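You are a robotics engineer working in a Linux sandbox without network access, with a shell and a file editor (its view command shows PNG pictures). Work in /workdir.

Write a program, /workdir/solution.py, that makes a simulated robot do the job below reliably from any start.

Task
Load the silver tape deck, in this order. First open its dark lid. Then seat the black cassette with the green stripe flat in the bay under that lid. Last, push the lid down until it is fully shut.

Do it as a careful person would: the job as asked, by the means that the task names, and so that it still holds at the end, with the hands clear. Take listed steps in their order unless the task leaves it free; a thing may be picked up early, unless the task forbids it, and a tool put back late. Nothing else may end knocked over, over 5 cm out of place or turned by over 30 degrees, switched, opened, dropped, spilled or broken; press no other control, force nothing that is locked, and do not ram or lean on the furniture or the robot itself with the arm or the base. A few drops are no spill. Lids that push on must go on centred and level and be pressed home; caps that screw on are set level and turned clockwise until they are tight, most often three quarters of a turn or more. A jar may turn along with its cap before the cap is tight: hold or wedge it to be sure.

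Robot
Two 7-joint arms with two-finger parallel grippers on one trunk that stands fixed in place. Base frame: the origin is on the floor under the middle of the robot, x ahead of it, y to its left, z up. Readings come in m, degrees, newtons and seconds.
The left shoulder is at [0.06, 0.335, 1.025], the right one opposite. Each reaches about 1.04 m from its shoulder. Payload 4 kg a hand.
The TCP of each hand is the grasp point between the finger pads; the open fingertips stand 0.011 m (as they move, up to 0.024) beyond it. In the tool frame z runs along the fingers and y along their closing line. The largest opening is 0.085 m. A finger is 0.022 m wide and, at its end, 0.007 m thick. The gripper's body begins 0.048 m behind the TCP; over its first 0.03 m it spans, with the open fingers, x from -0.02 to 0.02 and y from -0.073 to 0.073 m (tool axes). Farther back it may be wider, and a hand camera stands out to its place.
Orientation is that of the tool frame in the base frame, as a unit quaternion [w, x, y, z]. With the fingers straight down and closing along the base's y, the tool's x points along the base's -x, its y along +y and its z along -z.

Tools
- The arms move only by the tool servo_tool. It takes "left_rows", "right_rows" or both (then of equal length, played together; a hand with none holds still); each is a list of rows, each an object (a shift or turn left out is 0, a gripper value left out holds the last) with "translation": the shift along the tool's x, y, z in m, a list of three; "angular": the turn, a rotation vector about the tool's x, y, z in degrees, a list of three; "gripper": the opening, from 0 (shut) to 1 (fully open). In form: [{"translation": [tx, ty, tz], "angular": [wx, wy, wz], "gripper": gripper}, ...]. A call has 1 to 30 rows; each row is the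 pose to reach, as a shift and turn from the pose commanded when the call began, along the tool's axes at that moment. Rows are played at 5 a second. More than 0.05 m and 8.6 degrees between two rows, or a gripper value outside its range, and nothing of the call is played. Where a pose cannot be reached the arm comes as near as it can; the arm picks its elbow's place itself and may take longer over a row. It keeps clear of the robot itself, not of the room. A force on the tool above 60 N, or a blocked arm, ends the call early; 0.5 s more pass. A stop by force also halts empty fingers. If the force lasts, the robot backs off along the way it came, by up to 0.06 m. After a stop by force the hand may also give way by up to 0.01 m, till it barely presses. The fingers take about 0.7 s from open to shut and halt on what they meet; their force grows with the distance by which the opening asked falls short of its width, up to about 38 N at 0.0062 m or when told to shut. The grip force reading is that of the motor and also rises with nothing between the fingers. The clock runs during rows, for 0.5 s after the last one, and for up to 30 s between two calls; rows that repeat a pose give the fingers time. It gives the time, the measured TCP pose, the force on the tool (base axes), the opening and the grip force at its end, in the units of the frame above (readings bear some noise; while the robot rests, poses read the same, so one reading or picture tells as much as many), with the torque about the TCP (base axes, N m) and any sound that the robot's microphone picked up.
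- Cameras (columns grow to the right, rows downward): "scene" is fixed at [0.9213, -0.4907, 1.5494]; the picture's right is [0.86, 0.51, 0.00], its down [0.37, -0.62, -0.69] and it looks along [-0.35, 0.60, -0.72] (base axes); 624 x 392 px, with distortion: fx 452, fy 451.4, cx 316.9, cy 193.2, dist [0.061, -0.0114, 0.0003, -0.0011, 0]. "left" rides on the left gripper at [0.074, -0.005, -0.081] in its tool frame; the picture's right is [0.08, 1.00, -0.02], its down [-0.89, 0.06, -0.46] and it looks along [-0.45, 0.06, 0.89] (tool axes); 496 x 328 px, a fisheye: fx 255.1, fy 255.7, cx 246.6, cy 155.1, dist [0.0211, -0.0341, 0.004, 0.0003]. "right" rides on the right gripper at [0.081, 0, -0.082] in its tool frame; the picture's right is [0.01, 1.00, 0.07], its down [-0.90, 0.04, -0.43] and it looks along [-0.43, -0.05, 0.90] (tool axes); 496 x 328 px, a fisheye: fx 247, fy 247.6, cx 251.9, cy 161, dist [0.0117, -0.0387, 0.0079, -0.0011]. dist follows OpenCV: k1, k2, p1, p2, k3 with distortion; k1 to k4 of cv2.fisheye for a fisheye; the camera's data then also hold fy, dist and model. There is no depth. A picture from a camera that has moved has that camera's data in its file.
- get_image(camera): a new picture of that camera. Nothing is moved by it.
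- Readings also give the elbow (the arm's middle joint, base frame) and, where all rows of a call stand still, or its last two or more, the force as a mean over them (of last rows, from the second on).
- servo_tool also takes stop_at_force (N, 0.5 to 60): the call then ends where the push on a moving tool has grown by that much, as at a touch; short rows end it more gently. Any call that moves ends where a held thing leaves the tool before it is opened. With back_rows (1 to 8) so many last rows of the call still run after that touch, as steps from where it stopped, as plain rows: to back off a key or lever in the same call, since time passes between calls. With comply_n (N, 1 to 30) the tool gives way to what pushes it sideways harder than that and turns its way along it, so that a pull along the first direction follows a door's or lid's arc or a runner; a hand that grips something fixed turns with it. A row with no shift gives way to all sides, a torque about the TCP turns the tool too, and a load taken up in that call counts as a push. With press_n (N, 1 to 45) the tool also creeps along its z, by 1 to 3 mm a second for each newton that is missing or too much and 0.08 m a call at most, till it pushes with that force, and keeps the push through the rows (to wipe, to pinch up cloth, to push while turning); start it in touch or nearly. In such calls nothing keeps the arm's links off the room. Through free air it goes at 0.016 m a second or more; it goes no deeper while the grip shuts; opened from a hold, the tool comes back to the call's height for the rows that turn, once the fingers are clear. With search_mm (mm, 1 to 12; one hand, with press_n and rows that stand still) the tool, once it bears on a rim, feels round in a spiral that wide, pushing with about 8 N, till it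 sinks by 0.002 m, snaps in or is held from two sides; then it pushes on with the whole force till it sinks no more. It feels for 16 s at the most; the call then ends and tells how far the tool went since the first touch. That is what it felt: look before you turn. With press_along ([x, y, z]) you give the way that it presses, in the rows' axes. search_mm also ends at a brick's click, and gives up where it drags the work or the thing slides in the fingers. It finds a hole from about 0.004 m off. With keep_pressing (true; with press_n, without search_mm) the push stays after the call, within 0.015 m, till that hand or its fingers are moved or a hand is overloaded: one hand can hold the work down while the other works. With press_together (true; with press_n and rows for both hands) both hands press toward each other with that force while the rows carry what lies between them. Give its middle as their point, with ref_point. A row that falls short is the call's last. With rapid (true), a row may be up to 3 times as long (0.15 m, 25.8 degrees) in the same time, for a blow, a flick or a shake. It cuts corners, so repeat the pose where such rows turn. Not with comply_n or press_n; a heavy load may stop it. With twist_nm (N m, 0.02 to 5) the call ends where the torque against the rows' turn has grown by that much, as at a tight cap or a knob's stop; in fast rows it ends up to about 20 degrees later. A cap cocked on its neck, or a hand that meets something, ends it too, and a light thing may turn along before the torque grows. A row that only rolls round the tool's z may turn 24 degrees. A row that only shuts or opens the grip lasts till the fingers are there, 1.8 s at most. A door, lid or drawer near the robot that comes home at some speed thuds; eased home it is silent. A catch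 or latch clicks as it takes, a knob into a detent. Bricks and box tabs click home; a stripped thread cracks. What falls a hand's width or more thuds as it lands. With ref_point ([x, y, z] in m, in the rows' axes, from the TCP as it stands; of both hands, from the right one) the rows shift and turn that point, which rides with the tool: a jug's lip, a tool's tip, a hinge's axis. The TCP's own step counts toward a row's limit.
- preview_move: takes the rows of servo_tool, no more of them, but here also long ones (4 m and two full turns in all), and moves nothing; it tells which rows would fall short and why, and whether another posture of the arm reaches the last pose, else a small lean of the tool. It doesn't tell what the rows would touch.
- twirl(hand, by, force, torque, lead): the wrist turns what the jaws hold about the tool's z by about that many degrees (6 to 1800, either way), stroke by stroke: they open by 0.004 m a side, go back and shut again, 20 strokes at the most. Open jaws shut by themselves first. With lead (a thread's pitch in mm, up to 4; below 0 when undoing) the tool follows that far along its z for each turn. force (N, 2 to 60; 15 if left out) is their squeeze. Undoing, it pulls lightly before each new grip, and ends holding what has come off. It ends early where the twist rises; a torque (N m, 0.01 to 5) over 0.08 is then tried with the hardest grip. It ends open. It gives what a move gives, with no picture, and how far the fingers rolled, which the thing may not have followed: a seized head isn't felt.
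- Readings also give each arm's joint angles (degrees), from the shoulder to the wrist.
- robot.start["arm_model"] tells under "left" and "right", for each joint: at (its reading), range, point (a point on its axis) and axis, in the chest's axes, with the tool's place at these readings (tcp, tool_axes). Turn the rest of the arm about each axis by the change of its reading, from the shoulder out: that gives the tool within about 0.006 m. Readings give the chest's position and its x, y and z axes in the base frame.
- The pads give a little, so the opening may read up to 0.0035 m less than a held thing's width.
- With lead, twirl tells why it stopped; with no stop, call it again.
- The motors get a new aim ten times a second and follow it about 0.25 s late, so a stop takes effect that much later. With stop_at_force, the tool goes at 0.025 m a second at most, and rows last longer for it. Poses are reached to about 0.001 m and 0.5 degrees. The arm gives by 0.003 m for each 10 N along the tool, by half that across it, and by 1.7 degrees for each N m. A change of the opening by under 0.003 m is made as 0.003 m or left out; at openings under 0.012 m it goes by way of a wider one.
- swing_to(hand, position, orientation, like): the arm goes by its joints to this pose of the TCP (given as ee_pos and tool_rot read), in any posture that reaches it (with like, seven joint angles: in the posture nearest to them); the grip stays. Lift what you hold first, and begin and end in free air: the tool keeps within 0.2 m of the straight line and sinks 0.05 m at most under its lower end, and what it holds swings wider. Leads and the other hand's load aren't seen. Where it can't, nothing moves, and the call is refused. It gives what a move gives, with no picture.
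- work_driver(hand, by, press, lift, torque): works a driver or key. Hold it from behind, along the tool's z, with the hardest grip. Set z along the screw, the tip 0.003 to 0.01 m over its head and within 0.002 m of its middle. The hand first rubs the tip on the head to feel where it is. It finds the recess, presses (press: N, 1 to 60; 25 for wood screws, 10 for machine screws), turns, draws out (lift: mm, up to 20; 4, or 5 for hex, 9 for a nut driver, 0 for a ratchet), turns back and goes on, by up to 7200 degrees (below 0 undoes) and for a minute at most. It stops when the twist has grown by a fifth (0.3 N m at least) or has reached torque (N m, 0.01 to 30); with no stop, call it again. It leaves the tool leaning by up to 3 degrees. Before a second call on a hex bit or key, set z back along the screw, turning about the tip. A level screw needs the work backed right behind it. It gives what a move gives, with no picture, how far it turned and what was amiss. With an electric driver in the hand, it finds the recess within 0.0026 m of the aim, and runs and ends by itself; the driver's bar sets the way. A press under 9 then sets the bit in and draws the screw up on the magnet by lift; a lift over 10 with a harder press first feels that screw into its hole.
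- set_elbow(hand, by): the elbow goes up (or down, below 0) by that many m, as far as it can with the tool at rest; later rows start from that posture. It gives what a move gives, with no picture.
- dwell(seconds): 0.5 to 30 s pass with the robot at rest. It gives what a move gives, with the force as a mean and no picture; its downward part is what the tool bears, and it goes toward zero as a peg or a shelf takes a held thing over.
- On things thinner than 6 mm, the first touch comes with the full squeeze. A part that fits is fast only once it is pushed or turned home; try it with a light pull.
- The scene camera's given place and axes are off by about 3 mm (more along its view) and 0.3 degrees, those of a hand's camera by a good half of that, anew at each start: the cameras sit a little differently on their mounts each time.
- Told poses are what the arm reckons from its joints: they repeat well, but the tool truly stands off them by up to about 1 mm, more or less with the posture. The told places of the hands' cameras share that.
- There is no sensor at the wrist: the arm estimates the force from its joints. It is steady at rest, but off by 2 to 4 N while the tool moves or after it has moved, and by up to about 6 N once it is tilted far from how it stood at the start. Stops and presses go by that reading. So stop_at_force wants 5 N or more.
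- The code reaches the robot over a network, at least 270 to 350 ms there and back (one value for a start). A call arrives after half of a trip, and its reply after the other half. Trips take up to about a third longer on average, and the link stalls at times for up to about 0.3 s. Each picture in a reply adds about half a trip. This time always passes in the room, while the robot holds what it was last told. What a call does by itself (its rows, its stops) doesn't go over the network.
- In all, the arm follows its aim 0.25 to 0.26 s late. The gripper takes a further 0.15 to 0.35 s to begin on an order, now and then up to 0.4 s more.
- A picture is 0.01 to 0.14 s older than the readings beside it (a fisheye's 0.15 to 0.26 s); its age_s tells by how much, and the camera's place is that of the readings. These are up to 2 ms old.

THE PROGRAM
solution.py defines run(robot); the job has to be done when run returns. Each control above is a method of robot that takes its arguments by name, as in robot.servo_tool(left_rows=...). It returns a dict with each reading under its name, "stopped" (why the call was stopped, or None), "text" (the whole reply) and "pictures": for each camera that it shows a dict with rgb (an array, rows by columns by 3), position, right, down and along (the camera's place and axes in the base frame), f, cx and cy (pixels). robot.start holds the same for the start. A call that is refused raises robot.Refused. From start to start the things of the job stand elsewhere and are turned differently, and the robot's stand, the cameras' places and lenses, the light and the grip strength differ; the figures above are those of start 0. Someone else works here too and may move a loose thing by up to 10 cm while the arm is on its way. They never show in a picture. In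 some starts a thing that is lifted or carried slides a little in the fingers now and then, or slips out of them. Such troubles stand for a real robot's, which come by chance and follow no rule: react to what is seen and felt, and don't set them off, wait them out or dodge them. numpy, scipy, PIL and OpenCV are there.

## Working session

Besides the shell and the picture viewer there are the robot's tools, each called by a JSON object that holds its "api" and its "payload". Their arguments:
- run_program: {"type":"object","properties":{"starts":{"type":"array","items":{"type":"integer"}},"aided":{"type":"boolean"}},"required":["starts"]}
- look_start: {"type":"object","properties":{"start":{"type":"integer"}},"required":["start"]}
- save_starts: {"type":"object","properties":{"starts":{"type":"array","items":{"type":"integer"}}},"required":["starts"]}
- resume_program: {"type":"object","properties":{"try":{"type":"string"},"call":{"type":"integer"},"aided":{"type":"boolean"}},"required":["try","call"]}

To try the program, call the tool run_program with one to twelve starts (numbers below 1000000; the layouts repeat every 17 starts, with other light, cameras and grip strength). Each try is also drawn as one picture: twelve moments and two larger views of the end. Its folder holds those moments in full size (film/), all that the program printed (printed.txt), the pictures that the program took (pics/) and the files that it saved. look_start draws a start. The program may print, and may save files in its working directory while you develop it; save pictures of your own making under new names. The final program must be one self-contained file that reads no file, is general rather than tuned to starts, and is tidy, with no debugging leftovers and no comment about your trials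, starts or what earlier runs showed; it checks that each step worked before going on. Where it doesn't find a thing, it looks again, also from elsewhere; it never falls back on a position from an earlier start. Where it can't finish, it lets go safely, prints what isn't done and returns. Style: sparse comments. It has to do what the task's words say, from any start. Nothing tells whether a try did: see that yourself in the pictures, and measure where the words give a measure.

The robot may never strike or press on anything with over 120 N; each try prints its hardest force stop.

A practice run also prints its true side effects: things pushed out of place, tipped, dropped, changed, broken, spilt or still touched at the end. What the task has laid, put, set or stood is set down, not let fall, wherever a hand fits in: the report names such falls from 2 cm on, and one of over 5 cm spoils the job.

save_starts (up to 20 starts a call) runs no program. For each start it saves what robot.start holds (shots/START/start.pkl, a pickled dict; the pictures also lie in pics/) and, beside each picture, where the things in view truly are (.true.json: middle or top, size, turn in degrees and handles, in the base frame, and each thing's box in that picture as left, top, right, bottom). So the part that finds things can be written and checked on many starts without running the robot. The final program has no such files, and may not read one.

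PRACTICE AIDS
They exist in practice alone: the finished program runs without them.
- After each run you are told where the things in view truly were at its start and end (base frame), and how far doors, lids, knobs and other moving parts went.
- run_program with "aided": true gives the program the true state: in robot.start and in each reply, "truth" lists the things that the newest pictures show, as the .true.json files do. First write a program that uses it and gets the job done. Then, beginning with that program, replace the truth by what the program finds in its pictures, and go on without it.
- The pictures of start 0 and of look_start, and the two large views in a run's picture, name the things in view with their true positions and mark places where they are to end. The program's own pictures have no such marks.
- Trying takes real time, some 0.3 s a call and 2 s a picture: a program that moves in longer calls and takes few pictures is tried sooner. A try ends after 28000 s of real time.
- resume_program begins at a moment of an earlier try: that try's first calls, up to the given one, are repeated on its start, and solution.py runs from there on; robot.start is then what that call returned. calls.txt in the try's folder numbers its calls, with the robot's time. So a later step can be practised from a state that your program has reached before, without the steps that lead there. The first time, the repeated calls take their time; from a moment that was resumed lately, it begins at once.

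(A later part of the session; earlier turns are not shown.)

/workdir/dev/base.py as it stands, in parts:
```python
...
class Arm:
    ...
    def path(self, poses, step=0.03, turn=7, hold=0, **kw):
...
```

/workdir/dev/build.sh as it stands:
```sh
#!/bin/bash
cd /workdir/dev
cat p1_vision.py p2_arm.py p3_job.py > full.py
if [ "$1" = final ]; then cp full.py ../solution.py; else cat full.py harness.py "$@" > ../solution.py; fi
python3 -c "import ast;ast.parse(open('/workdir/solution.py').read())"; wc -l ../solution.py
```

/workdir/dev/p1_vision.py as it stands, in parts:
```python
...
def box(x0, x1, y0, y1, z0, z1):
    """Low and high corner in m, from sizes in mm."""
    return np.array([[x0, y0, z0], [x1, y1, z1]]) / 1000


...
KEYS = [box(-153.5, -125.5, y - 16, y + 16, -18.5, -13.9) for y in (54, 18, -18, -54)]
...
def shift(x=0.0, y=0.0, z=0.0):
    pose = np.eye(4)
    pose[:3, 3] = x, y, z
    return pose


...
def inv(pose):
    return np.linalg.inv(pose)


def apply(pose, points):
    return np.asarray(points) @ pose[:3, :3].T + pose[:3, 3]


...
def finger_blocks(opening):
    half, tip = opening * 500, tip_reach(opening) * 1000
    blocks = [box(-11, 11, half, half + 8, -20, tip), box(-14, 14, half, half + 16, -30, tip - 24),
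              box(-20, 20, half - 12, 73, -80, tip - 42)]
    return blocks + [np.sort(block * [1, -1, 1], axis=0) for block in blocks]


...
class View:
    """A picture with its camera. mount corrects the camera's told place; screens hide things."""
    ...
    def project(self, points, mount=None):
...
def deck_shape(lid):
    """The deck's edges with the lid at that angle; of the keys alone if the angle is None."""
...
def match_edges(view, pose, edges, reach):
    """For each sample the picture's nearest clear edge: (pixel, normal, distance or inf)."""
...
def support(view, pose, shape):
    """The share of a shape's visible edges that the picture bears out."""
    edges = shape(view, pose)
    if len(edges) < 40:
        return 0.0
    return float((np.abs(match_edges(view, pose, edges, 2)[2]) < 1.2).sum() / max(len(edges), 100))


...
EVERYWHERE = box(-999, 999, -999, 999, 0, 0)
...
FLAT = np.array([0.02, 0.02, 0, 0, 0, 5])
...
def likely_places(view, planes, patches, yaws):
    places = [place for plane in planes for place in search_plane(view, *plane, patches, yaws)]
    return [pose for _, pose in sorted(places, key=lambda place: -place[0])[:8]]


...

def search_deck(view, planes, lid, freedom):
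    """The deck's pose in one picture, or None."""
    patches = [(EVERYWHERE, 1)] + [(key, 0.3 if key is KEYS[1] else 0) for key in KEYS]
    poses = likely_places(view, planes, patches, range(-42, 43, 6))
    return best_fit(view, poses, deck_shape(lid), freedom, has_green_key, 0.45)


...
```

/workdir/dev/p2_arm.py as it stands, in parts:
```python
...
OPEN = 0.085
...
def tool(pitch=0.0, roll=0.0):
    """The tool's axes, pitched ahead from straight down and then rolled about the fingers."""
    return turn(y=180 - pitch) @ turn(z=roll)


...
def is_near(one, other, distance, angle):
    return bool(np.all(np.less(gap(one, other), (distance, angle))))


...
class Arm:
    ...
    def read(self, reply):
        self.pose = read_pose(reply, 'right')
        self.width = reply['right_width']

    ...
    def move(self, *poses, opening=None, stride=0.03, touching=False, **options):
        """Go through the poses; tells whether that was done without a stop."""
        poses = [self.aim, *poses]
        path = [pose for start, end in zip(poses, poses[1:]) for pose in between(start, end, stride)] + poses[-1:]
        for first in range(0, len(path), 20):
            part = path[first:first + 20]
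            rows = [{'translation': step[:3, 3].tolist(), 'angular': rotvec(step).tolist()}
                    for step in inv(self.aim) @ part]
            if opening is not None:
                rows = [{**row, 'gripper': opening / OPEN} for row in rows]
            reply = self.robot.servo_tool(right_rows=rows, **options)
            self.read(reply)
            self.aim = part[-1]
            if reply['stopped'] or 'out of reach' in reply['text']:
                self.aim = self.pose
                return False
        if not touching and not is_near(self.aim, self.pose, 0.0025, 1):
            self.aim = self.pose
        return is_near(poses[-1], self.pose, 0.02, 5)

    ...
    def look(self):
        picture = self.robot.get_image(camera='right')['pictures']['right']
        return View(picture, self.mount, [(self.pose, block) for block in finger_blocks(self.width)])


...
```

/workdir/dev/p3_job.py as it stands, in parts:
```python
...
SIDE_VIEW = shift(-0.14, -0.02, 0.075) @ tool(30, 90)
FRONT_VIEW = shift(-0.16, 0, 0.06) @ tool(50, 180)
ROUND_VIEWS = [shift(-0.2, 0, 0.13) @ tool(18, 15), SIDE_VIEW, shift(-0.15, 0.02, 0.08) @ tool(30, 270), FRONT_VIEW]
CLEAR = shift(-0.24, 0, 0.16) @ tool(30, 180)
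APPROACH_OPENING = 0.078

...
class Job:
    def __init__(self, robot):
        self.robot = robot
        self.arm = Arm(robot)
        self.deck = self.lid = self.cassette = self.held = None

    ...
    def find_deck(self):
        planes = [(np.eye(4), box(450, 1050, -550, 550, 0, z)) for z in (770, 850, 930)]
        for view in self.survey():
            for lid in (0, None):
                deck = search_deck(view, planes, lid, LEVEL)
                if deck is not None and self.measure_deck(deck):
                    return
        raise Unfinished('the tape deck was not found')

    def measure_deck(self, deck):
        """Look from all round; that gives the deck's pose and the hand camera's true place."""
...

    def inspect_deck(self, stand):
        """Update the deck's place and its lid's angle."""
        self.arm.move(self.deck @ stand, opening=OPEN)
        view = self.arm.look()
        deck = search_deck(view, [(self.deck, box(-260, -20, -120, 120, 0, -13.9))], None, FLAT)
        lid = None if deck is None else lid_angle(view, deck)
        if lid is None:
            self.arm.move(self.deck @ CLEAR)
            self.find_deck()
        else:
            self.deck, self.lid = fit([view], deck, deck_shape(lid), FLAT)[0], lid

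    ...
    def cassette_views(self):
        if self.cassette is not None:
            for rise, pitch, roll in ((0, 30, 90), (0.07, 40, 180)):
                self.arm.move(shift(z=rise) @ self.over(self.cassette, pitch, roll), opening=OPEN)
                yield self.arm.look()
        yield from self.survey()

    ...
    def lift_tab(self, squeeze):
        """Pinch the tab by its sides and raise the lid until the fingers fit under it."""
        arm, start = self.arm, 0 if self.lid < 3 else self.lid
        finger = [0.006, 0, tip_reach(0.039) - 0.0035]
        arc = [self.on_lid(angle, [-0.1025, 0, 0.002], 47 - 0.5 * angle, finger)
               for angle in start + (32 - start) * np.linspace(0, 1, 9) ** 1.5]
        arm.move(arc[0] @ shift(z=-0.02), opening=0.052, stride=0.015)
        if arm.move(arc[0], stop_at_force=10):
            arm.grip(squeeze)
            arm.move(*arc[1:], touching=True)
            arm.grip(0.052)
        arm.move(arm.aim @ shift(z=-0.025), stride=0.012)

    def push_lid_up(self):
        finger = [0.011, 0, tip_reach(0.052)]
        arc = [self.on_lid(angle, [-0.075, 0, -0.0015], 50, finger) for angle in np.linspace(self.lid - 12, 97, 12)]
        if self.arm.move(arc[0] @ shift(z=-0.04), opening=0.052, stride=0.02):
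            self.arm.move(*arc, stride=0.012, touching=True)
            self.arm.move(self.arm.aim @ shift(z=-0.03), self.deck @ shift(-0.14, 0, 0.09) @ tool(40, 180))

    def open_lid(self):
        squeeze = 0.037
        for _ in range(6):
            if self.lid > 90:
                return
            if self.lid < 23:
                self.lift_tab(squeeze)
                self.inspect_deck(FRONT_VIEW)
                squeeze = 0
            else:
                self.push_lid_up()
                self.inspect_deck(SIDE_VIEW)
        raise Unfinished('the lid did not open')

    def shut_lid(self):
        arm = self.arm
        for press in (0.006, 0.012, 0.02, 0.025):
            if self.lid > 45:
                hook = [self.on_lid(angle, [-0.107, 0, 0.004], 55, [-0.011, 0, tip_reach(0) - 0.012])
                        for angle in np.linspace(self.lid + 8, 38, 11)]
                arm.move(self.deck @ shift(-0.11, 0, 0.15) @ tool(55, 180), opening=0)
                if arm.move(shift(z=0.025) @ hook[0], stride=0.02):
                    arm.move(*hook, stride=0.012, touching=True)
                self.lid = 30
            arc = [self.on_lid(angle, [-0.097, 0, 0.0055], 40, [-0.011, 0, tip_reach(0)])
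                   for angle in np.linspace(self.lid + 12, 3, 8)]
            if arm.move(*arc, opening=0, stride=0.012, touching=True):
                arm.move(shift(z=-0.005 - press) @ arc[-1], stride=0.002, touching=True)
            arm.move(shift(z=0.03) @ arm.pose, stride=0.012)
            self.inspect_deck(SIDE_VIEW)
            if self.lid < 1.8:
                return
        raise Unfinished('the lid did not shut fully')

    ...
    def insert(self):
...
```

```bash
cd /workdir && cut -c1-230 runs/009_start4/log.txt; grep '^<' runs/009_start6/log.txt | cut -c1-230
```

```text
      #1 t3.8 servo_tool 0 [0.3852, -0.2511, 1.1359] F [0.2, 0.3, -0.3] w 0.0853 0.1 q [128 -34  71  89  32 102 126] 
      #2 t10.5 swing_to 0 [0.4, -0.2501, 1.1795] F [-0.4, 1.1, 1.2] w 0.0853 0.0 q [  6   6  -8  76   1  98 151] 
      #3 pic p01 scene
> measure_deck
      #4 t16.3 servo_tool 14 [0.7218, -0.1367, 0.9985] F [-0.4, 0.3, 0.6] w 0.0853 0.0 q [ 14  44 -12  54  17  67 135] 
      #5 pic p02 right
      #6 t20.5 servo_tool 11 [0.7879, -0.1632, 0.9173] F [0.1, -0.1, 1.0] w 0.0853 0.1 q [21 48  9 66  5 39 67] 
      #7 pic p03 right
      #8 t26.0 servo_tool 20 [0.7806, -0.1276, 0.9214] F [1.6, -1.4, 1.8] w 0.0853 0.1 q [ 40  53  46  65 -35  46 -69] 
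      #9 t27.6 servo_tool 4 [0.7801, -0.123, 0.9226] F [0.4, -1.4, 1.1] w 0.0853 0.1 q [ 43  55  52  64 -42  48 -90] 
      #10 pic p04 right
      #11 t31.6 servo_tool 13 [0.7684, -0.142, 0.9026] F [1.5, 0.0, 2.8] w 0.0853 0.2 q [ 43  48  34  92 -13   0 -20] 
      #12 pic p05 right
< measure_deck True deck [ 921.3 -151.5  858.1] -3.6 lid 0.0 ERR [-0.7 -0.5  0.1] true -0.0
> lift_tab
      #13 t34.2 servo_tool 3 [0.7854, -0.1418, 0.8821] F [-0.9, -0.3, 2.2] w 0.0525 0.0 q [ 40  50  31  87 -12   5 -19] 
      #14 t36.1 servo_tool 2 [0.7996, -0.1422, 0.868] F [-1.0, 0.3, 3.1] w 0.0525 0.1 q [ 38  53  30  84 -13   5 -19] 
      #15 t37.6 servo_tool 1 [0.7991, -0.1437, 0.8685] F [-0.1, -2.9, 1.6] w 0.04 18.4 q [ 38  53  30  84 -13   5 -19] 
      #16 t40.2 servo_tool 9 [0.8184, -0.1446, 0.9281] F [-4.0, -2.6, 1.3] w 0.04 18.3 q [ 28  53  24  55 -12  46 -15] 
      #17 t42.2 servo_tool 1 [0.8185, -0.1446, 0.9285] F [0.1, 0.0, 0.4] w 0.0525 0.1 q [ 28  53  24  55 -12  46 -15] 
      #18 t43.9 servo_tool 4 [0.807, -0.1426, 0.9487] F [1.4, -0.6, 1.2] w 0.0525 0.0 q [ 28  50  24  58 -12  46 -15] 
< lift_tab None deck [ 921.3 -151.5  858.1] -3.6 lid 0.0 ERR [-0.7 -0.5  0.1] true -0.0
> inspect_deck
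      #19 t45.7 servo_tool 4 [0.7606, -0.1396, 0.9177] F [1.0, -1.0, 2.1] w 0.0853 0.0 q [ 45  46  35  93 -14   2 -19] 
      #20 pic p06 right
< inspect_deck None deck [ 921.3 -151.6  858.1] -3.6 lid 31.5 ERR [-0.7 -0.6  0.1] true 31.6
> push_lid_up
      #21 t48.2 servo_tool 3 [0.7959, -0.142, 0.9122] F [-0.1, -0.4, 1.4] w 0.0525 0.0 q [ 41  49  33  86 -13   5 -19] 
      #22 t52.2 servo_tool 16 [0.905, -0.1485, 0.9373] F [-1.3, -0.4, 2.5] w 0.0525 0.0 q [ 30  58  30  57 -13  22 -17] 
      #23 t54.5 servo_tool 7 [0.7803, -0.1408, 0.9487] F [0.3, 1.4, 2.2] w 0.0525 0.0 q [ 37  44  29  77 -11  25 -16] 
< push_lid_up None deck [ 921.3 -151.6  858.1] -3.6 lid 31.5 ERR [-0.7 -0.6  0.1] true 31.6
> inspect_deck
      #24 t57.9 servo_tool 13 [0.7794, -0.1611, 0.9331] F [0.6, 0.3, 2.6] w 0.0853 0.0 q [18 46  1 66 14 41 60] 
      #25 pic p07 right
< inspect_deck None deck [ 920.9 -151.3  858.1] -3.6 lid 97.5 ERR [-1.1 -0.3  0.1] true 96.3
      #26 pic p08 scene
      #27 t64.6 servo_tool 13 [0.5491, -0.0992, 1.0808] F [0.1, -0.6, 1.4] w 0.0853 0.0 q [ 91  15  64 108  19  27 -47] 
      #28 pic p09 right
> measure_cassette
      #29 t69.6 servo_tool 13 [0.558, 0.0215, 0.9131] F [0.6, -1.1, 2.4] w 0.0853 0.0 q [57 36 17 91 21 35 26] 
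      #30 pic p10 right
      #31 t74.0 servo_tool 13 [0.5584, 0.0205, 0.9143] F [1.1, -0.1, 1.5] w 0.0853 0.0 q [ 86  46  55 103  -4  16 -51] 
      #32 pic p11 right
< measure_cassette * deck [ 920.9 -151.3  858.1] -3.6 lid 97.5 ERR [-1.1 -0.3  0.1] true 96.3 cas [609.7  16.7 801.3] rel [-321.1  148.1  -56.8] 115.0 tilt 0.0 ERR [-0.3 -0.3 -0.7] tilt 0
> is_seated
< is_seated False deck [ 920.9 -151.3  858.1] -3.6 lid 97.5 ERR [-1.1 -0.3  0.1] true 96.3 cas [609.7  16.7 801.3] rel [-321.1  148.1  -56.8] 115.0 tilt 0.0 ERR [-0.3 -0.3 -0.7] tilt 0
> pick
      #33 t77.3 servo_tool 8 [0.6084, 0.0178, 0.9071] F [-1.7, 0.2, 1.4] w 0.0853 0.0 q [ 38  54  18  47 -15  81  -4] 
      #34 t79.1 servo_tool 5 [0.6084, 0.0179, 0.847] F [0.6, 0.7, 1.5] w 0.0853 0.1 q [ 39  57  17  52 -15  72  -3] 
      #35 pic p12 right
      #36 t81.1 servo_tool 3 [0.608, 0.0175, 0.8312] F [0.4, 0.9, 2.6] w 0.0785 0.0 q [ 39  58  17  54 -15  70  -3] 
      #37 t82.7 servo_tool 2 [0.6082, 0.0178, 0.8171] F [0.3, 0.6, 3.4] w 0.0785 0.0 q [ 39  59  17  54 -16  69  -3] 
      #38 pic p13 right
      #39 t85.6 servo_tool 1 [0.6084, 0.0179, 0.8177] F [0.3, 0.5, 1.8] w 0.064 59.8 q [ 39  59  17  54 -16  69  -3] 
< pick True deck [ 920.9 -151.3  858.1] -3.6 lid 97.5 ERR [-1.1 -0.3  0.1] true 96.3 cas [609.7  16.7 801.4] rel [-321.1  148.1  -56.8] 115.0 tilt 0.0 ERR [-1.6  1.   0.5] tilt 0 held [-0.   0.  15.2] [ 0. -0.]
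> insert
      #40 t90.4 servo_tool 20 [0.7811, -0.1407, 0.9034] F [-0.4, 1.9, 0.1] w 0.064 60.1 q [ 34  56  41  57 -32  55 -94] 
      #41 t92.9 servo_tool 8 [0.8556, -0.1454, 0.8948] F [-0.7, 0.3, -0.3] w 0.064 59.8 q [  23   68   40   26  -33   69 -101] 
> aim_at_bay
      #42 pic p14 right
< aim_at_bay * deck [ 920.4 -151.2  858.1] -3.5 lid 97.5 ERR [-1.6 -0.2  0.1] true 96.3 cas [ 861.5 -145.7  880.8] rel [-59.1   1.8  22.6] 0.4 tilt 23.0 ERR [-0.1  0.2 -0.2] tilt 23 held [ 1.   0.  16.3] [ 0.2 -0.1]
      #43 t95.2 servo_tool 3 [0.8595, -0.1448, 0.8828] F [-0.5, 0.2, 0.7] w 0.064 60.3 q [  23   70   40   25  -33   68 -101] 
> aim_at_bay
      #44 pic p15 right
< aim_at_bay * deck [ 920.6 -151.3  858.1] -3.6 lid 97.5 ERR [-1.4 -0.3  0.1] true 96.3 cas [ 865.7 -146.2  867.8] rel [-55.1   1.7   9.6] 0.3 tilt 22.8 ERR [ 0.3 -0.  -0.9] tilt 23 held [ 0.8 -0.6 16.2] [ 0.4 -0.1]
      #45 t98.0 servo_tool 6 [0.8599, -0.1443, 0.8755] F [-0.2, 0.0, 1.4] w 0.064 60.8 q [  23   70   40   25  -33   68 -102] 
      #46 t99.4 servo_tool 1 [0.86, -0.1444, 0.8758] F [-0.2, 0.0, 1.8] w 0.0728 0.1 q [  23   70   40   25  -33   68 -102] 
      #47 t101.5 servo_tool 6 [0.8404, -0.1431, 0.9214] F [1.3, -0.1, 1.6] w 0.0728 0.1 q [  25   64   40   31  -32   69 -100] 
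< insert None deck [ 920.6 -151.3  858.1] -3.6 lid 97.5 ERR [-1.4 -0.3  0.1] true 96.3 cas [ 871.7 -148.3  845.4] rel [-49.   -0.  -12.7] -0.0 tilt 0.0 ERR [  5.7  -2.3 -23.6] tilt 23
      #48 t106.3 servo_tool 20 [0.7971, -0.1416, 0.9294] F [1.1, 0.1, 1.5] w 0.0853 0.0 q [25 50 16 59 -2 44 46] 
      #49 t108.0 servo_tool 4 [0.7899, -0.142, 0.9305] F [1.1, -0.5, 0.8] w 0.0853 0.0 q [24 48 10 62  5 42 66] 
      #50 pic p16 right
> measure_cassette
      #51 t110.8 servo_tool 2 [0.7906, -0.1397, 0.9305] F [0.7, -1.4, 0.5] w 0.0853 0.0 q [24 48 10 62  5 42 65] 
      #52 pic p17 right
      #53 t115.2 servo_tool 13 [0.7901, -0.1396, 0.9301] F [-1.5, 0.2, 2.7] w 0.0853 0.1 q [ 41  48  36  81 -22  16  -9] 
      #54 pic p18 right
< measure_cassette * deck [ 920.6 -151.3  858.1] -3.6 lid 97.5 ERR [-1.4 -0.3  0.1] true 96.3 cas [ 872.5 -146.1  845.1] rel [-48.3   2.2 -13.1] -0.5 tilt 0.1 ERR [ 0.5 -0.1 -0.9] tilt 0
> is_seated
< is_seated True deck [ 921.1 -151.7  858.1] -3.6 lid 97.5 ERR [-0.9 -0.7  0.1] true 96.3 cas [ 872.5 -146.1  845.1] rel [-48.9   2.5 -13.1] -0.4 tilt 0.1 ERR [ 0.5 -0.1 -0.9] tilt 0
> shut_lid
      #55 t117.7 servo_tool 4 [0.8106, -0.1439, 1.0084] F [0.8, -0.3, 1.8] w 0.0 40.0 q [ 44  44  40  83 -21  10 -10] 
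      #56 t120.2 servo_tool 8 [0.9492, -0.1516, 1.0011] F [0.1, -0.6, 1.3] w 0.0 47.6 q [ 30  61  40  45 -26  28 -12] 
      #57 t125.2 servo_tool 20 [0.8487, -0.1448, 0.9567] F [1.7, 0.1, 2.1] w 0.0 48.6 q [ 39  51  37  77 -25   7  -8] 
      #58 t126.9 servo_tool 4 [0.8345, -0.1447, 0.9434] F [0.9, -0.4, 2.3] w 0.0 48.0 q [ 40  51  36  81 -25   4  -8] 
      #59 t130.1 servo_tool 10 [0.8169, -0.1427, 0.8948] F [0.6, 0.0, 3.1] w 0.0 47.8 q [ 34  52  30  71 -17  23 -13] 
      #60 t132.3 servo_tool 7 [0.8169, -0.1428, 0.8872] F [-0.4, 0.4, 6.5] w 0.0 52.1 q [ 34  53  29  72 -17  22 -13] {'heard': 'thud'}
      #61 t134.0 servo_tool 4 [0.8165, -0.1411, 0.9175] F [-0.8, 1.0, 0.5] w 0.0 48.1 q [ 34  51  30  70 -16  26 -14] 
> inspect_deck
      #62 t137.5 servo_tool 13 [0.7795, -0.1608, 0.9332] F [0.5, 1.2, 1.9] w 0.0853 0.0 q [20 46  5 67 10 40 63] 
      #63 pic p19 right
< inspect_deck None deck [ 921.  -151.3  858.1] -3.5 lid 0.25 ERR [-1.  -0.3  0.1] true -0.0 cas [ 872.5 -146.1  845.1] rel [-48.8   2.2 -13.1] -0.5 tilt 0.1 ERR [ 0.5 -0.1 -0.9] tilt 0
< shut_lid None deck [ 921.  -151.3  858.1] -3.5 lid 0.25 ERR [-1.  -0.3  0.1] true -0.0 cas [ 872.5 -146.1  845.1] rel [-48.8   2.2 -13.1] -0.5 tilt 0.1 ERR [ 0.5 -0.1 -0.9] tilt 0
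      #64 t140.2 servo_tool 5 [0.7549, -0.1597, 0.9772] F [1.3, -1.6, 1.0] w 0.0853 0.1 q [21 40  5 69 11 43 63] 
      #65 t143.7 servo_tool 13 [0.6809, -0.1353, 1.0188] F [1.2, -0.9, 1.5] w 0.0853 0.1 q [ 42  32  31  80  -7  44 -19] 
< measure_deck True deck [909.8  24.9 855.5] 6.3 lid 0.5 ERR [ 0.8 -0.1 -0.5] true -0.0
< lift_tab None deck [909.8  24.9 855.5] 6.3 lid 0.5 ERR [ 0.8 -0.1 -0.5] true -0.0
< inspect_deck None deck [908.3  34.4 855.5] 6.3 lid 31.25 ERR [-0.7  9.4 -0.5] true 31.5
< push_lid_up None deck [908.3  34.4 855.5] 6.3 lid 31.25 ERR [-0.7  9.4 -0.5] true 31.5
< inspect_deck None deck [909.3  24.8 855.5] 6.3 lid 97.75 ERR [ 0.3 -0.2 -0.5] true 97.7
< measure_cassette * deck [909.3  24.8 855.5] 6.3 lid 97.75 ERR [ 0.3 -0.2 -0.5] true 97.7 cas [630.1  88.9 799.6] rel [-270.4   94.3  -55.9] -90.5 tilt 0.0 ERR [ 0.1 -0.1  0.6] tilt 0
< is_seated False deck [909.3  24.8 855.5] 6.3 lid 97.75 ERR [ 0.3 -0.2 -0.5] true 97.7 cas [630.1  88.9 799.6] rel [-270.4   94.3  -55.9] -90.5 tilt 0.0 ERR [ 0.1 -0.1  0.6] tilt 0
< pick True deck [909.3  24.8 855.5] 6.3 lid 97.75 ERR [ 0.3 -0.2 -0.5] true 97.7 cas [630.2  88.8 799.3] rel [-270.4   94.2  -56.1] -90.5 tilt 0.0 ERR [ 1.2 -0.3  1.4] tilt 0 held [ 0.  -0.  15.2] [-0.  0.]
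< aim_at_bay * deck [909.5  24.6 855.5] 6.3 lid 97.75 ERR [ 0.5 -0.4 -0.5] true 97.7 cas [849.1  18.2 881.9] rel [-60.7   0.4  26.4] -0.3 tilt 31.1 ERR [ 0.5 -0.6 -0.3] tilt 31 held [-2.   0.4 16.9] [ 0.2 -0.3]
< aim_at_bay * deck [909.8  25.  855.5] 6.4 lid 97.75 ERR [ 0.8 -0.  -0.5] true 97.7 cas [853.9  17.7 870.8] rel [-56.4  -1.1  15.3] -0.4 tilt 31.2 ERR [ 1.1 -0.  -0.1] tilt 31 held [-1.7 -0.3 18.6] [ 0.2 -0.3]
< insert None deck [909.8  25.  855.5] 6.4 lid 97.75 ERR [ 0.8 -0.  -0.5] true 97.7 cas [861.1  19.5 842.8] rel [-49.    0.  -12.7] 0.0 tilt 0.0 ERR [  8.1   1.5 -26.2] tilt 31
< measure_cassette * deck [909.8  25.  855.5] 6.4 lid 97.75 ERR [ 0.8 -0.  -0.5] true 97.7 cas [863.1  19.8 842.9] rel [-46.9   0.1 -12.6] 0.3 tilt 0.5 ERR [ 1.1 -0.2 -0.1] tilt 0
< is_seated True deck [909.5  24.6 855.5] 6.3 lid 97.75 ERR [ 0.5 -0.4 -0.5] true 97.7 cas [863.1  19.8 842.9] rel [-46.7   0.3 -12.6] 0.3 tilt 0.5 ERR [ 1.1 -0.2 -0.1] tilt 0
< inspect_deck None deck [909.9  25.  855.5] 6.4 lid 0.5 ERR [ 0.9 -0.  -0.5] true -0.0 cas [863.1  19.8 842.9] rel [-47.    0.1 -12.6] 0.2 tilt 0.5 ERR [ 1.1 -0.2 -0.1] tilt 0
< shut_lid None deck [909.9  25.  855.5] 6.4 lid 0.5 ERR [ 0.9 -0.  -0.5] true -0.0 cas [863.1  19.8 842.9] rel [-47.    0.1 -12.6] 0.2 tilt 0.5 ERR [ 1.1 -0.2 -0.1] tilt 0
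```

View /workdir/runs/009_start4/film.png

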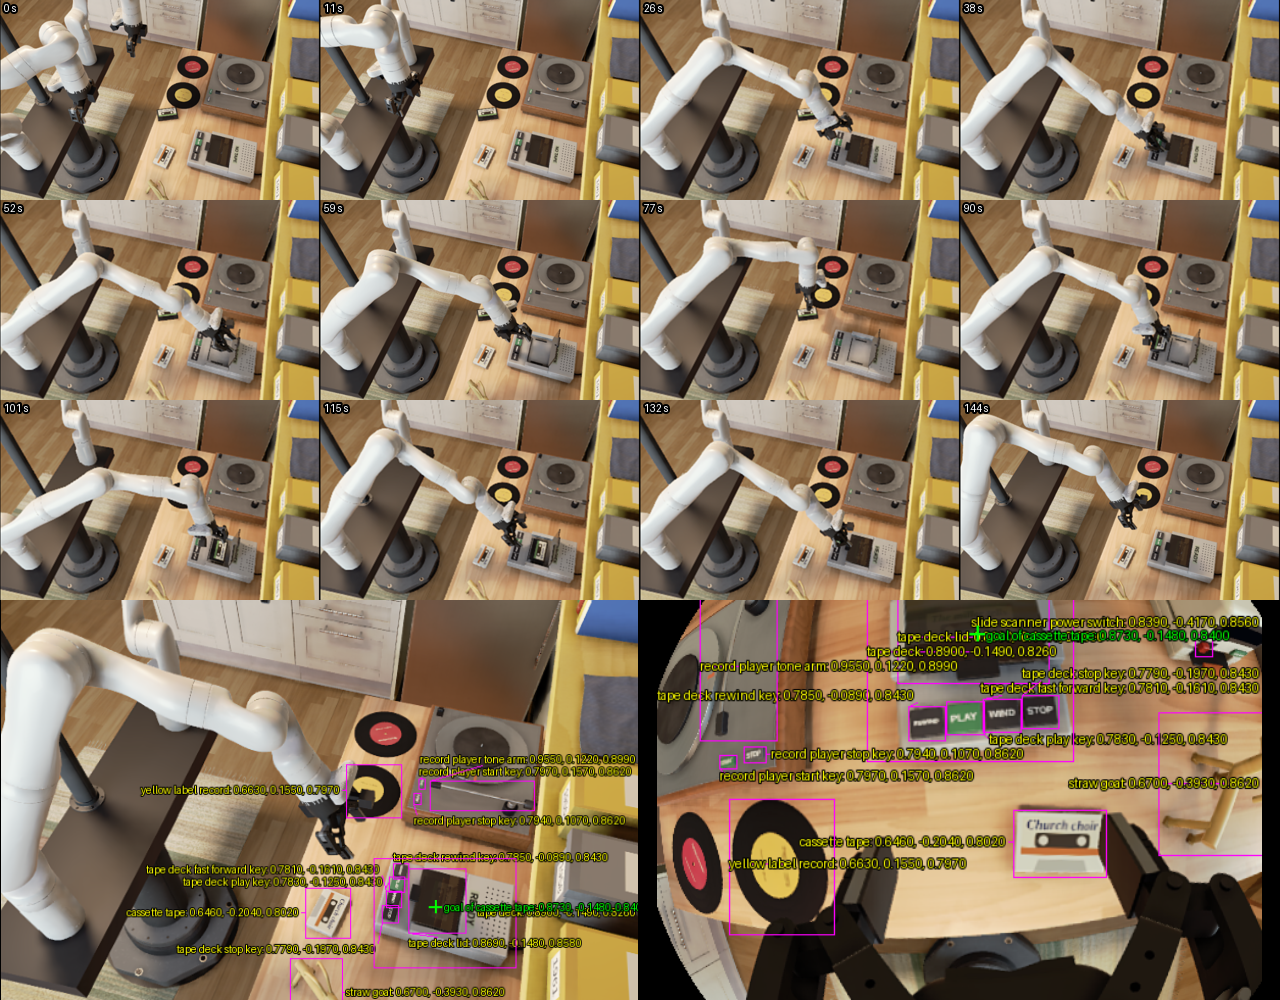

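```bash
cd /workdir/dev && python3 - <<'E'
s=open('p2_arm.py').read()
s=s.replace("        if not touching and not is_near(self.aim, self.pose, 0.0025, 1):\n","        if not touching:\n")
open('p2_arm.py','w').write(s)
s=open('p1_vision.py').read()
s=s.replace('''def search_deck(view, planes, lid, freedom):
    """The deck's pose in one picture, or None."""
    patches = [(EVERYWHERE, 1)] + [(key, 0.3 if key is KEYS[1] else 0) for key in KEYS]
    poses = likely_places(view, planes, patches, range(-42, 43, 6))
''','''def search_deck(view, planes, lid, freedom, guesses=()):
    """The deck's pose in one picture, or None."""
    patches = [(EVERYWHERE, 1)] + [(key, 0.3 if key is KEYS[1] else 0) for key in KEYS]
    poses = [*guesses, *likely_places(view, planes, patches, range(-42, 43, 6))]
''')
open('p1_vision.py','w').write(s)
s=open('p3_job.py').read()
s=s.replace('''FRONT_VIEW = shift(-0.16, 0, 0.06) @ tool(50, 180)
ROUND_VIEWS = [shift(-0.2, 0, 0.13) @ tool(18, 15), SIDE_VIEW, shift(-0.15, 0.02, 0.08) @ tool(30, 270), FRONT_VIEW]
''','''ROUND_VIEWS = [shift(-0.2, 0, 0.13) @ tool(18, 15), SIDE_VIEW, shift(-0.15, 0.02, 0.08) @ tool(30, 270),
               shift(-0.18, 0, 0.06) @ tool(45, 180)]
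''')
s=s.replace("def inspect_deck(self, stand):","def inspect_deck(self):").replace('''        self.arm.move(self.deck @ stand, opening=OPEN)
        view = self.arm.look()
        deck = search_deck(view, [(self.deck, box(-260, -20, -120, 120, 0, -13.9))], None, FLAT)
''','''        self.arm.move(self.deck @ SIDE_VIEW, opening=OPEN)
        view = self.arm.look()
        deck = search_deck(view, [(self.deck, box(-260, -20, -120, 120, 0, -13.9))], None, FLAT, [self.deck])
''')
s=s.replace('''                self.inspect_deck(FRONT_VIEW)
                squeeze = 0
            else:
                self.push_lid_up()
                self.inspect_deck(SIDE_VIEW)
''','''                squeeze = 0
            else:
                self.push_lid_up()
            self.inspect_deck()
''').replace("self.inspect_deck(SIDE_VIEW)","self.inspect_deck()")
s=s.replace("arm.move(arm.aim @ shift(z=-0.025), stride=0.012)","arm.move(arm.aim @ shift(z=-0.025), self.deck @ BEFORE_LID, stride=0.012)")
s=s.replace("self.deck @ shift(-0.14, 0, 0.09) @ tool(40, 180))","self.deck @ BEFORE_LID)")
s=s.replace("CLEAR = ","BEFORE_LID = shift(-0.145, 0, 0.09) @ tool(40, 180)\nCLEAR = ")
s=s.replace("self.deck = self.lid = self.cassette = self.held = None","self.overview = self.deck = self.lid = self.cassette = self.held = None")
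s=s.replace('''self.measure_deck(deck):
                    return
''','''self.measure_deck(deck):
                    self.overview = view
                    return
''')
s=s.replace('''        if self.cassette is not None:
            for rise, pitch, roll''','''        if self.cassette is None:
            yield self.overview
        else:
            for rise, pitch, roll''')
s=s.replace("for press in (0.006, 0.012, 0.02, 0.025):","for press in (0.008, 0.014, 0.02, 0.026):").replace("arm.move(shift(z=-0.005 - press) @ arc[-1], stride=0.002, touching=True)","arm.move(shift(z=-0.005 - press) @ arc[-1], stride=0.001, touching=True)")
open('p3_job.py','w').write(s)
E
./build.sh
cat > dw.py <<'E'
import sys,pickle,glob,time,os
sys.path.insert(0,'/workdir/dev')
from full import *
np.set_printoptions(precision=1,suppress=True,linewidth=200)
def load(f):
    r=pickle.load(open(f,'rb')); cam,pic=list(r['pictures'].items())[0]
    v=View(pic) if cam=='scene' else View(pic,r['mount'],[(r['pose'],b) for b in finger_blocks(r['width'])])
    v.r=r
    return v
def draw(v,items,k=1.5):
    im=cv2.resize(np.ascontiguousarray(v.picture['rgb'][:,:,::-1]),None,fx=k,fy=k,interpolation=cv2.INTER_CUBIC)
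    im=(255*(im/255.)**0.7).astype(np.uint8)
    for pose,shape in items:
        if pose is None: continue
        e=shape(v,pose)
        if not len(e): continue
        off=match_edges(v,pose,e,2)[2]
        for p,o in zip(v.project(apply(pose,e[:,0])),off):
            cv2.circle(im,tuple(np.round(((p+.5)*k-.5)*16).astype(int).tolist()),14,(0,255,0) if abs(o)<.6 else (0,255,255) if abs(o)<1.2 else (0,0,255),-1,cv2.LINE_AA,4)
    return im
def sheet(ims,cols):
    H=max(i.shape[0] for i in ims);W=max(i.shape[1] for i in ims)
    ims=[cv2.copyMakeBorder(i,0,H-i.shape[0],0,W-i.shape[1],0) for i in ims]
    while len(ims)%cols: ims.append(ims[0]*0)
    cv2.imwrite('/workdir/v/z.png',np.vstack([np.hstack(ims[i:i+cols]) for i in range(0,len(ims),cols)]))
E
python3 - <<'E'
import sys; sys.path.insert(0,'/workdir/dev')
from dw import *
v=load('/workdir/runs/009_start6/p06.pkl'); d=v.r['deck']
a=search_deck(v,[(d, box(-260, -20, -120, 120, 0, -13.9))], None, FLAT); b=search_deck(v,[(d, box(-260, -20, -120, 120, 0, -13.9))], None, FLAT,[d])
for x in (a,b): print((inv(d)@x)[:3,3]*1000,support(v,x,deck_shape(None)))
v2=load('/workdir/runs/009_start6/p07.pkl')
sheet([draw(v,[(a,deck_shape(None))]),draw(v2,[(d,deck_shape(97))])],2)
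E
```

```text
1003 ../solution.py
[-0.4  8.6  0. ] 0.558252427184466
[-0.4 -0.1  0. ] 0.62
```

View /workdir/v/z.png

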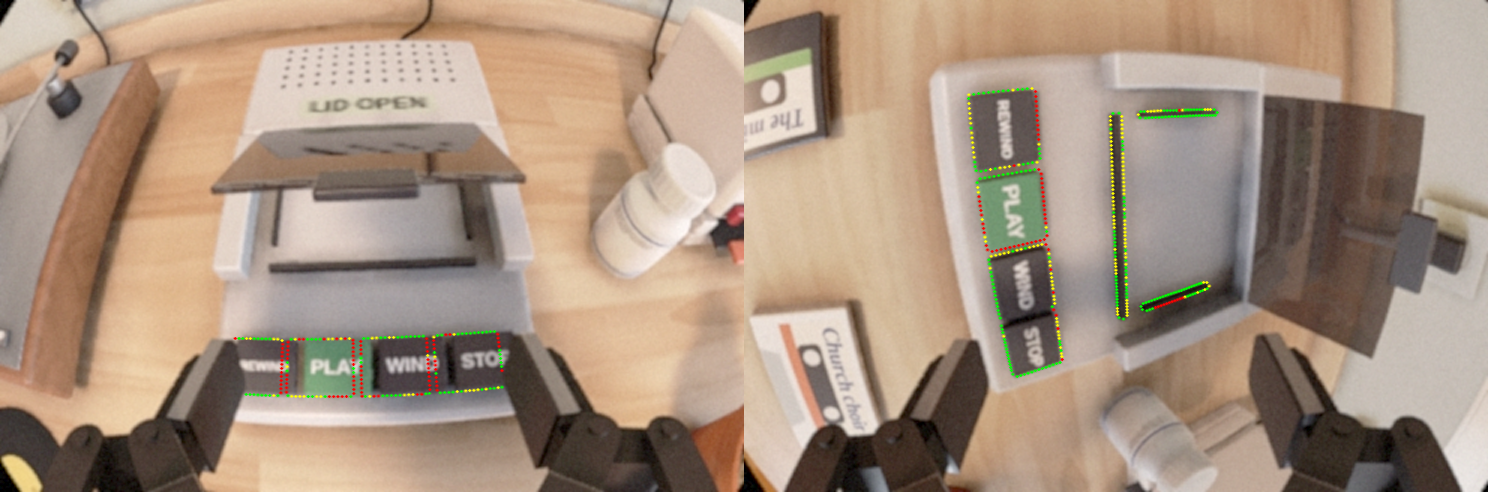

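{"api": "run_program", "payload": {"starts": [0,2,5,13], "aided": true}}

```text
start 0: the program ran to its end; ended at 130 s after 61 calls; force stops 0; side effects: none; picture: runs/010_start0/film.png
truly, at the start (base frame, m): tape deck lid middle [0.893, -0.084, 0.863], turned to -0.0 degrees (shut 0.0, open 100.0); cassette tape middle [0.664, 0.018, 0.807], turned 171.0 degrees; tape deck bay top [0.897, -0.084, 0.845], turned -87.0 degrees; yellow label record middle [0.653, 0.193, 0.802], turned 0.0 degrees; cassette tape middle [0.678, -0.166, 0.807], turned -95.0 degrees; red label record middle [0.642, 0.403, 0.802], turned 32.0 degrees; record player start key middle [0.786, 0.211, 0.867], slid to -0.0 (shut 0.0, open 0.002); lid middle [0.772, -0.332, 0.891], turned 92.0 degrees; record player stop key middle [0.788, 0.161, 0.867], slid to -0.0 (shut 0.0, open 0.002)
truly, at the end (base frame, m): tape deck lid middle [0.893, -0.084, 0.863], turned to -0.0 degrees (shut 0.0, open 100.0); cassette tape middle [0.896, -0.084, 0.851], turned -88.0 degrees; tape deck bay top [0.897, -0.084, 0.845], turned -87.0 degrees; tape deck fast forward key middle [0.807, -0.107, 0.848], slid to -0.0 (shut 0.0, open 0.003); tape deck play key middle [0.805, -0.071, 0.848], slid to -0.0 (shut 0.0, open 0.003); tape deck stop key middle [0.809, -0.143, 0.848], slid to -0.0 (shut 0.0, open 0.003); tape deck rewind key middle [0.803, -0.035, 0.848], slid to -0.0 (shut 0.0, open 0.003); cassette tape middle [0.678, -0.166, 0.807], turned -95.0 degrees; lid middle [0.772, -0.332, 0.891], turned 92.0 degrees; tape deck middle [0.914, -0.083, 0.831], turned -87.0 degrees; pill bottle middle [0.772, -0.332, 0.849], turned 92.0 degrees; record player stop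 key middle [0.788, 0.161, 0.867], slid to -0.0 (shut 0.0, open 0.002); record player start key middle [0.786, 0.211, 0.867], slid to -0.0 (shut 0.0, open 0.002); archive bench slide top drawer middle [0.78, -0.11, 0.674], slid to 0.0 (shut 0.0, open 0.368); slide scanner power switch middle [0.894, -0.354, 0.861], slid to 0.0 (shut 0.0, open 0.014); yellow label record middle [0.653, 0.193, 0.802], turned 0.0 degrees
truly, parts that move: tape deck lid turns from 0 (shut) to 100 (open) degrees: -0 at the start, -0 to 97 on the way, -0 at the end; record player start key slides from 0 (shut) to 2 (open) mm: -0 at the start, -0 to -0 on the way, -0 at the end; record player stop key slides from 0 (shut) to 2 (open) mm: -0 at the start, -0 to -0 on the way, -0 at the end; tape deck play key slides from 0 (shut) to 3 (open) mm: -0 at the start, -0 to -0 on the way, -0 at the end; tape deck fast forward key slides from 0 (shut) to 3 (open) mm: -0 at the start, -0 to -0 on the way, -0 at the end; tape deck rewind key slides from 0 (shut) to 3 (open) mm: -0 at the start, -0 to -0 on the way, -0 at the end; tape deck stop key slides from 0 (shut) to 3 (open) mm: -0 at the start, -0 to -0 on the way, -0 at the end; archive bench slide top drawer slides from 0 (shut) to 368 (open) mm: 0 at the start, 0 to 0 on the way, 0 at the end
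Done: the cassette is seated and the lid is shut.
lift_tab push_lid_ is_seated- pick+ insert is_seated+ shut_lid t 129.3 pics 17

start 2: the program ran to its end; ended at 139 s after 62 calls; force stops 0; side effects: none; picture: runs/010_start2/film.png
truly, at the start (base frame, m): tape deck lid middle [0.856, -0.029, 0.868], turned to -0.0 degrees (shut 0.0, open 100.0); cassette tape middle [0.605, 0.074, 0.811], turned -21.0 degrees; tape deck bay top [0.859, -0.029, 0.849], turned -85.0 degrees; tumbler middle [0.613, -0.287, 0.851], turned -59.0 degrees; cassette tape middle [0.643, -0.118, 0.811], turned -93.0 degrees; tape deck stop key middle [0.773, -0.091, 0.853], slid to -0.0 (shut 0.0, open 0.003); tape deck fast forward key middle [0.77, -0.055, 0.853], slid to -0.0 (shut 0.0, open 0.003); tape deck play key middle [0.767, -0.019, 0.853], slid to -0.0 (shut 0.0, open 0.003); tape deck rewind key middle [0.764, 0.017, 0.853], slid to -0.0 (shut 0.0, open 0.003); tumbler middle [0.751, -0.323, 0.851], turned 31.0 degrees
truly, at the end (base frame, m): tape deck lid middle [0.855, -0.029, 0.868], turned to -0.0 degrees (shut 0.0, open 100.0); cassette tape middle [0.858, -0.03, 0.855], turned -85.0 degrees; tape deck bay top [0.859, -0.029, 0.849], turned -85.0 degrees; tape deck fast forward key middle [0.77, -0.055, 0.853], slid to -0.0 (shut 0.0, open 0.003); tape deck play key middle [0.767, -0.019, 0.853], slid to -0.0 (shut 0.0, open 0.003); tape deck stop key middle [0.773, -0.091, 0.853], slid to -0.0 (shut 0.0, open 0.003); tape deck rewind key middle [0.764, 0.017, 0.853], slid to -0.0 (shut 0.0, open 0.003); cassette tape middle [0.643, -0.118, 0.811], turned -93.0 degrees; tape deck middle [0.876, -0.028, 0.835], turned -85.0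 degrees; record player stop key middle [0.743, 0.212, 0.872], slid to -0.0 (shut 0.0, open 0.002); tumbler middle [0.613, -0.287, 0.851], turned -59.0 degrees; tumbler middle [0.751, -0.323, 0.851], turned 31.0 degrees; record player start key middle [0.739, 0.262, 0.872], slid to -0.0 (shut 0.0, open 0.002); archive bench slide top drawer middle [0.743, -0.059, 0.679], slid to 0.0 (shut 0.0, open 0.368); slide scanner power switch middle [0.865, -0.3, 0.865], slid to 0.0 (shut 0.0, open 0.014); yellow label record middle [0.607, 0.24, 0.806], turned 2.0 degrees
truly, parts that move: tape deck lid turns from 0 (shut) to 100 (open) degrees: -0 at the start, -0 to 97.4 on the way, -0 at the end; tape deck stop key slides from 0 (shut) to 3 (open) mm: -0 at the start, -0 to -0 on the way, -0 at the end; tape deck fast forward key slides from 0 (shut) to 3 (open) mm: -0 at the start, -0 to -0 on the way, -0 at the end; tape deck play key slides from 0 (shut) to 3 (open) mm: -0 at the start, -0 to -0 on the way, -0 at the end; tape deck rewind key slides from 0 (shut) to 3 (open) mm: -0 at the start, -0 to -0 on the way, -0 at the end; record player stop key slides from 0 (shut) to 2 (open) mm: -0 at the start, -0 to -0 on the way, -0 at the end; archive bench slide top drawer slides from 0 (shut) to 368 (open) mm: 0 at the start, 0 to 0 on the way, 0 at the end; record player start key slides from 0 (shut) to 2 (open) mm: -0 at the start, -0 to -0 on the way, -0 at the end
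Done: the cassette is seated and the lid is shut.
lift_tab push_lid_ is_seated- pick+ insert is_seated+ shut_lid t 139.0 pics 17

start 5: the program ran to its end; ended at 133 s after 61 calls; force stops 0; side effects: none; picture: runs/010_start5/film.png
truly, at the start (base frame, m): tape deck lid middle [0.836, -0.063, 0.872], turned to -0.0 degrees (shut 0.0, open 100.0); cassette tape middle [0.565, 0.022, 0.815], turned -123.0 degrees; tape deck bay top [0.839, -0.062, 0.853], turned -87.0 degrees; yellow label record middle [0.595, 0.214, 0.81], turned 0.0 degrees; record player stop key middle [0.73, 0.182, 0.875], slid to -0.0 (shut 0.0, open 0.002); record player start key middle [0.728, 0.232, 0.875], slid to -0.0 (shut 0.0, open 0.002); cactus middle [0.664, -0.286, 0.89], turned 26.0 degrees; cassette tape middle [0.62, -0.145, 0.815], turned -95.0 degrees; tape deck rewind key middle [0.745, -0.014, 0.856], slid to -0.0 (shut 0.0, open 0.003); red label record middle [0.584, 0.424, 0.81], turned 32.0 degrees; tape deck play key middle [0.747, -0.049, 0.856], slid to -0.0 (shut 0.0, open 0.003); tape deck stop key middle [0.751, -0.121, 0.856], slid to -0.0 (shut 0.0, open 0.003)
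truly, at the end (base frame, m): tape deck lid middle [0.835, -0.063, 0.872], turned to -0.0 degrees (shut 0.0, open 100.0); cassette tape middle [0.837, -0.062, 0.859], turned -87.0 degrees; tape deck bay top [0.839, -0.062, 0.853], turned -87.0 degrees; tape deck fast forward key middle [0.749, -0.086, 0.856], slid to -0.0 (shut 0.0, open 0.003); tape deck play key middle [0.747, -0.05, 0.856], slid to -0.0 (shut 0.0, open 0.003); tape deck stop key middle [0.751, -0.121, 0.856], slid to -0.0 (shut 0.0, open 0.003); tape deck rewind key middle [0.745, -0.014, 0.856], slid to -0.0 (shut 0.0, open 0.003); cassette tape middle [0.62, -0.145, 0.815], turned -95.0 degrees; cactus middle [0.664, -0.286, 0.89], turned 26.0 degrees; tape deck middle [0.856, -0.061, 0.839], turned -87.0 degrees; record player stop key middle [0.73, 0.182, 0.875], slid to -0.0 (shut 0.0, open 0.002); record player start key middle [0.728, 0.232, 0.875], slid to -0.0 (shut 0.0, open 0.002); archive bench slide top drawer middle [0.723, -0.089, 0.683], slid to 0.0 (shut 0.0, open 0.368); slide scanner power switch middle [0.837, -0.333, 0.869], slid to 0.0 (shut 0.0, open 0.014); yellow label record middle [0.595, 0.214, 0.81], turned 0.0 degrees; record player tone arm middle [0.889, 0.216, 0.913], turned to -0.0 degrees (shut 0.0, open 4.0)
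truly, parts that move: tape deck lid turns from 0 (shut) to 100 (open) degrees: -0 at the start, -0 to 97.4 on the way, -0 at the end; record player stop key slides from 0 (shut) to 2 (open) mm: -0 at the start, -0 to -0 on the way, -0 at the end; record player start key slides from 0 (shut) to 2 (open) mm: -0 at the start, -0 to -0 on the way, -0 at the end; tape deck rewind key slides from 0 (shut) to 3 (open) mm: -0 at the start, -0 to -0 on the way, -0 at the end; tape deck play key slides from 0 (shut) to 3 (open) mm: -0 at the start, -0 to -0 on the way, -0 at the end; tape deck stop key slides from 0 (shut) to 3 (open) mm: -0 at the start, -0 to -0 on the way, -0 at the end; tape deck fast forward key slides from 0 (shut) to 3 (open) mm: -0 at the start, -0 to -0 on the way, -0 at the end; archive bench slide top drawer slides from 0 (shut) to 368 (open) mm: 0 at the start, 0 to 0 on the way, 0 at the end
#56 t121.3 {'heard': 'thud'}
Done: the cassette is seated and the lid is shut.
lift_tab push_lid_ is_seated- pick+ insert is_seated+ shut_lid t 133.1 pics 17

start 13: the program ran to its end; ended at 153 s after 68 calls; force stops 0; side effects: none; picture: runs/010_start13/film.png
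truly, at the start (base frame, m): tape deck lid middle [0.879, -0.031, 0.861], turned to -0.0 degrees (shut 0.0, open 100.0); cassette tape middle [0.645, 0.09, 0.804], turned 16.0 degrees; tape deck bay top [0.883, -0.03, 0.842], turned -84.0 degrees; yellow label record middle [0.624, 0.233, 0.799], turned 4.0 degrees; record player start key middle [0.755, 0.257, 0.864], slid to -0.0 (shut 0.0, open 0.002); record player stop key middle [0.761, 0.208, 0.864], slid to -0.0 (shut 0.0, open 0.002)
truly, at the end (base frame, m): tape deck lid middle [0.879, -0.031, 0.861], turned to -0.0 degrees (shut 0.0, open 100.0); cassette tape middle [0.882, -0.03, 0.848], turned -84.0 degrees; tape deck bay top [0.883, -0.03, 0.842], turned -84.0 degrees; tape deck play key middle [0.79, -0.023, 0.845], slid to -0.0 (shut 0.0, open 0.003); tape deck fast forward key middle [0.794, -0.058, 0.845], slid to -0.0 (shut 0.0, open 0.003); tape deck rewind key middle [0.786, 0.013, 0.845], slid to -0.0 (shut 0.0, open 0.003); tape deck stop key middle [0.798, -0.094, 0.845], slid to -0.0 (shut 0.0, open 0.003); cassette tape middle [0.669, -0.125, 0.804], turned -92.0 degrees; tape deck middle [0.899, -0.029, 0.828], turned -84.0 degrees; box of gauze pads middle [0.658, -0.294, 0.851], turned -118.0 degrees; record player stop key middle [0.761, 0.208, 0.864], slid to -0.0 (shut 0.0, open 0.002); record player start key middle [0.755, 0.257, 0.864], slid to -0.0 (shut 0.0, open 0.002); archive bench slide top drawer middle [0.768, -0.063, 0.672], slid to 0.0 (shut 0.0, open 0.368); slide scanner power switch middle [0.895, -0.301, 0.858], slid to 0.0 (shut 0.0, open 0.014); yellow label record middle [0.624, 0.233, 0.799], turned 4.0 degrees; record player tone arm middle [0.917,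 0.25, 0.901], turned to -0.0 degrees (shut 0.0, open 4.0)
truly, parts that move: tape deck lid turns from 0 (shut) to 100 (open) degrees: -0 at the start, -0 to 97.4 on the way, -0 at the end; record player start key slides from 0 (shut) to 2 (open) mm: -0 at the start, -0 to -0 on the way, -0 at the end; record player stop key slides from 0 (shut) to 2 (open) mm: -0 at the start, -0 to -0 on the way, -0 at the end; tape deck fast forward key slides from 0 (shut) to 3 (open) mm: -0 at the start, -0 to -0 on the way, -0 at the end; tape deck play key slides from 0 (shut) to 3 (open) mm: -0 at the start, -0 to -0 on the way, -0 at the end; tape deck stop key slides from 0 (shut) to 3 (open) mm: -0 at the start, -0 to -0 on the way, -0 at the end; tape deck rewind key slides from 0 (shut) to 3 (open) mm: -0 at the start, -0 to -0 on the way, -0 at the end; archive bench slide top drawer slides from 0 (shut) to 368 (open) mm: 0 at the start, 0 to 0 on the way, 0 at the end
Done: the cassette is seated and the lid is shut.
lift_tab push_lid_ is_seated- pick+ insert is_seated+ shut_lid t 152.8 pics 18
```

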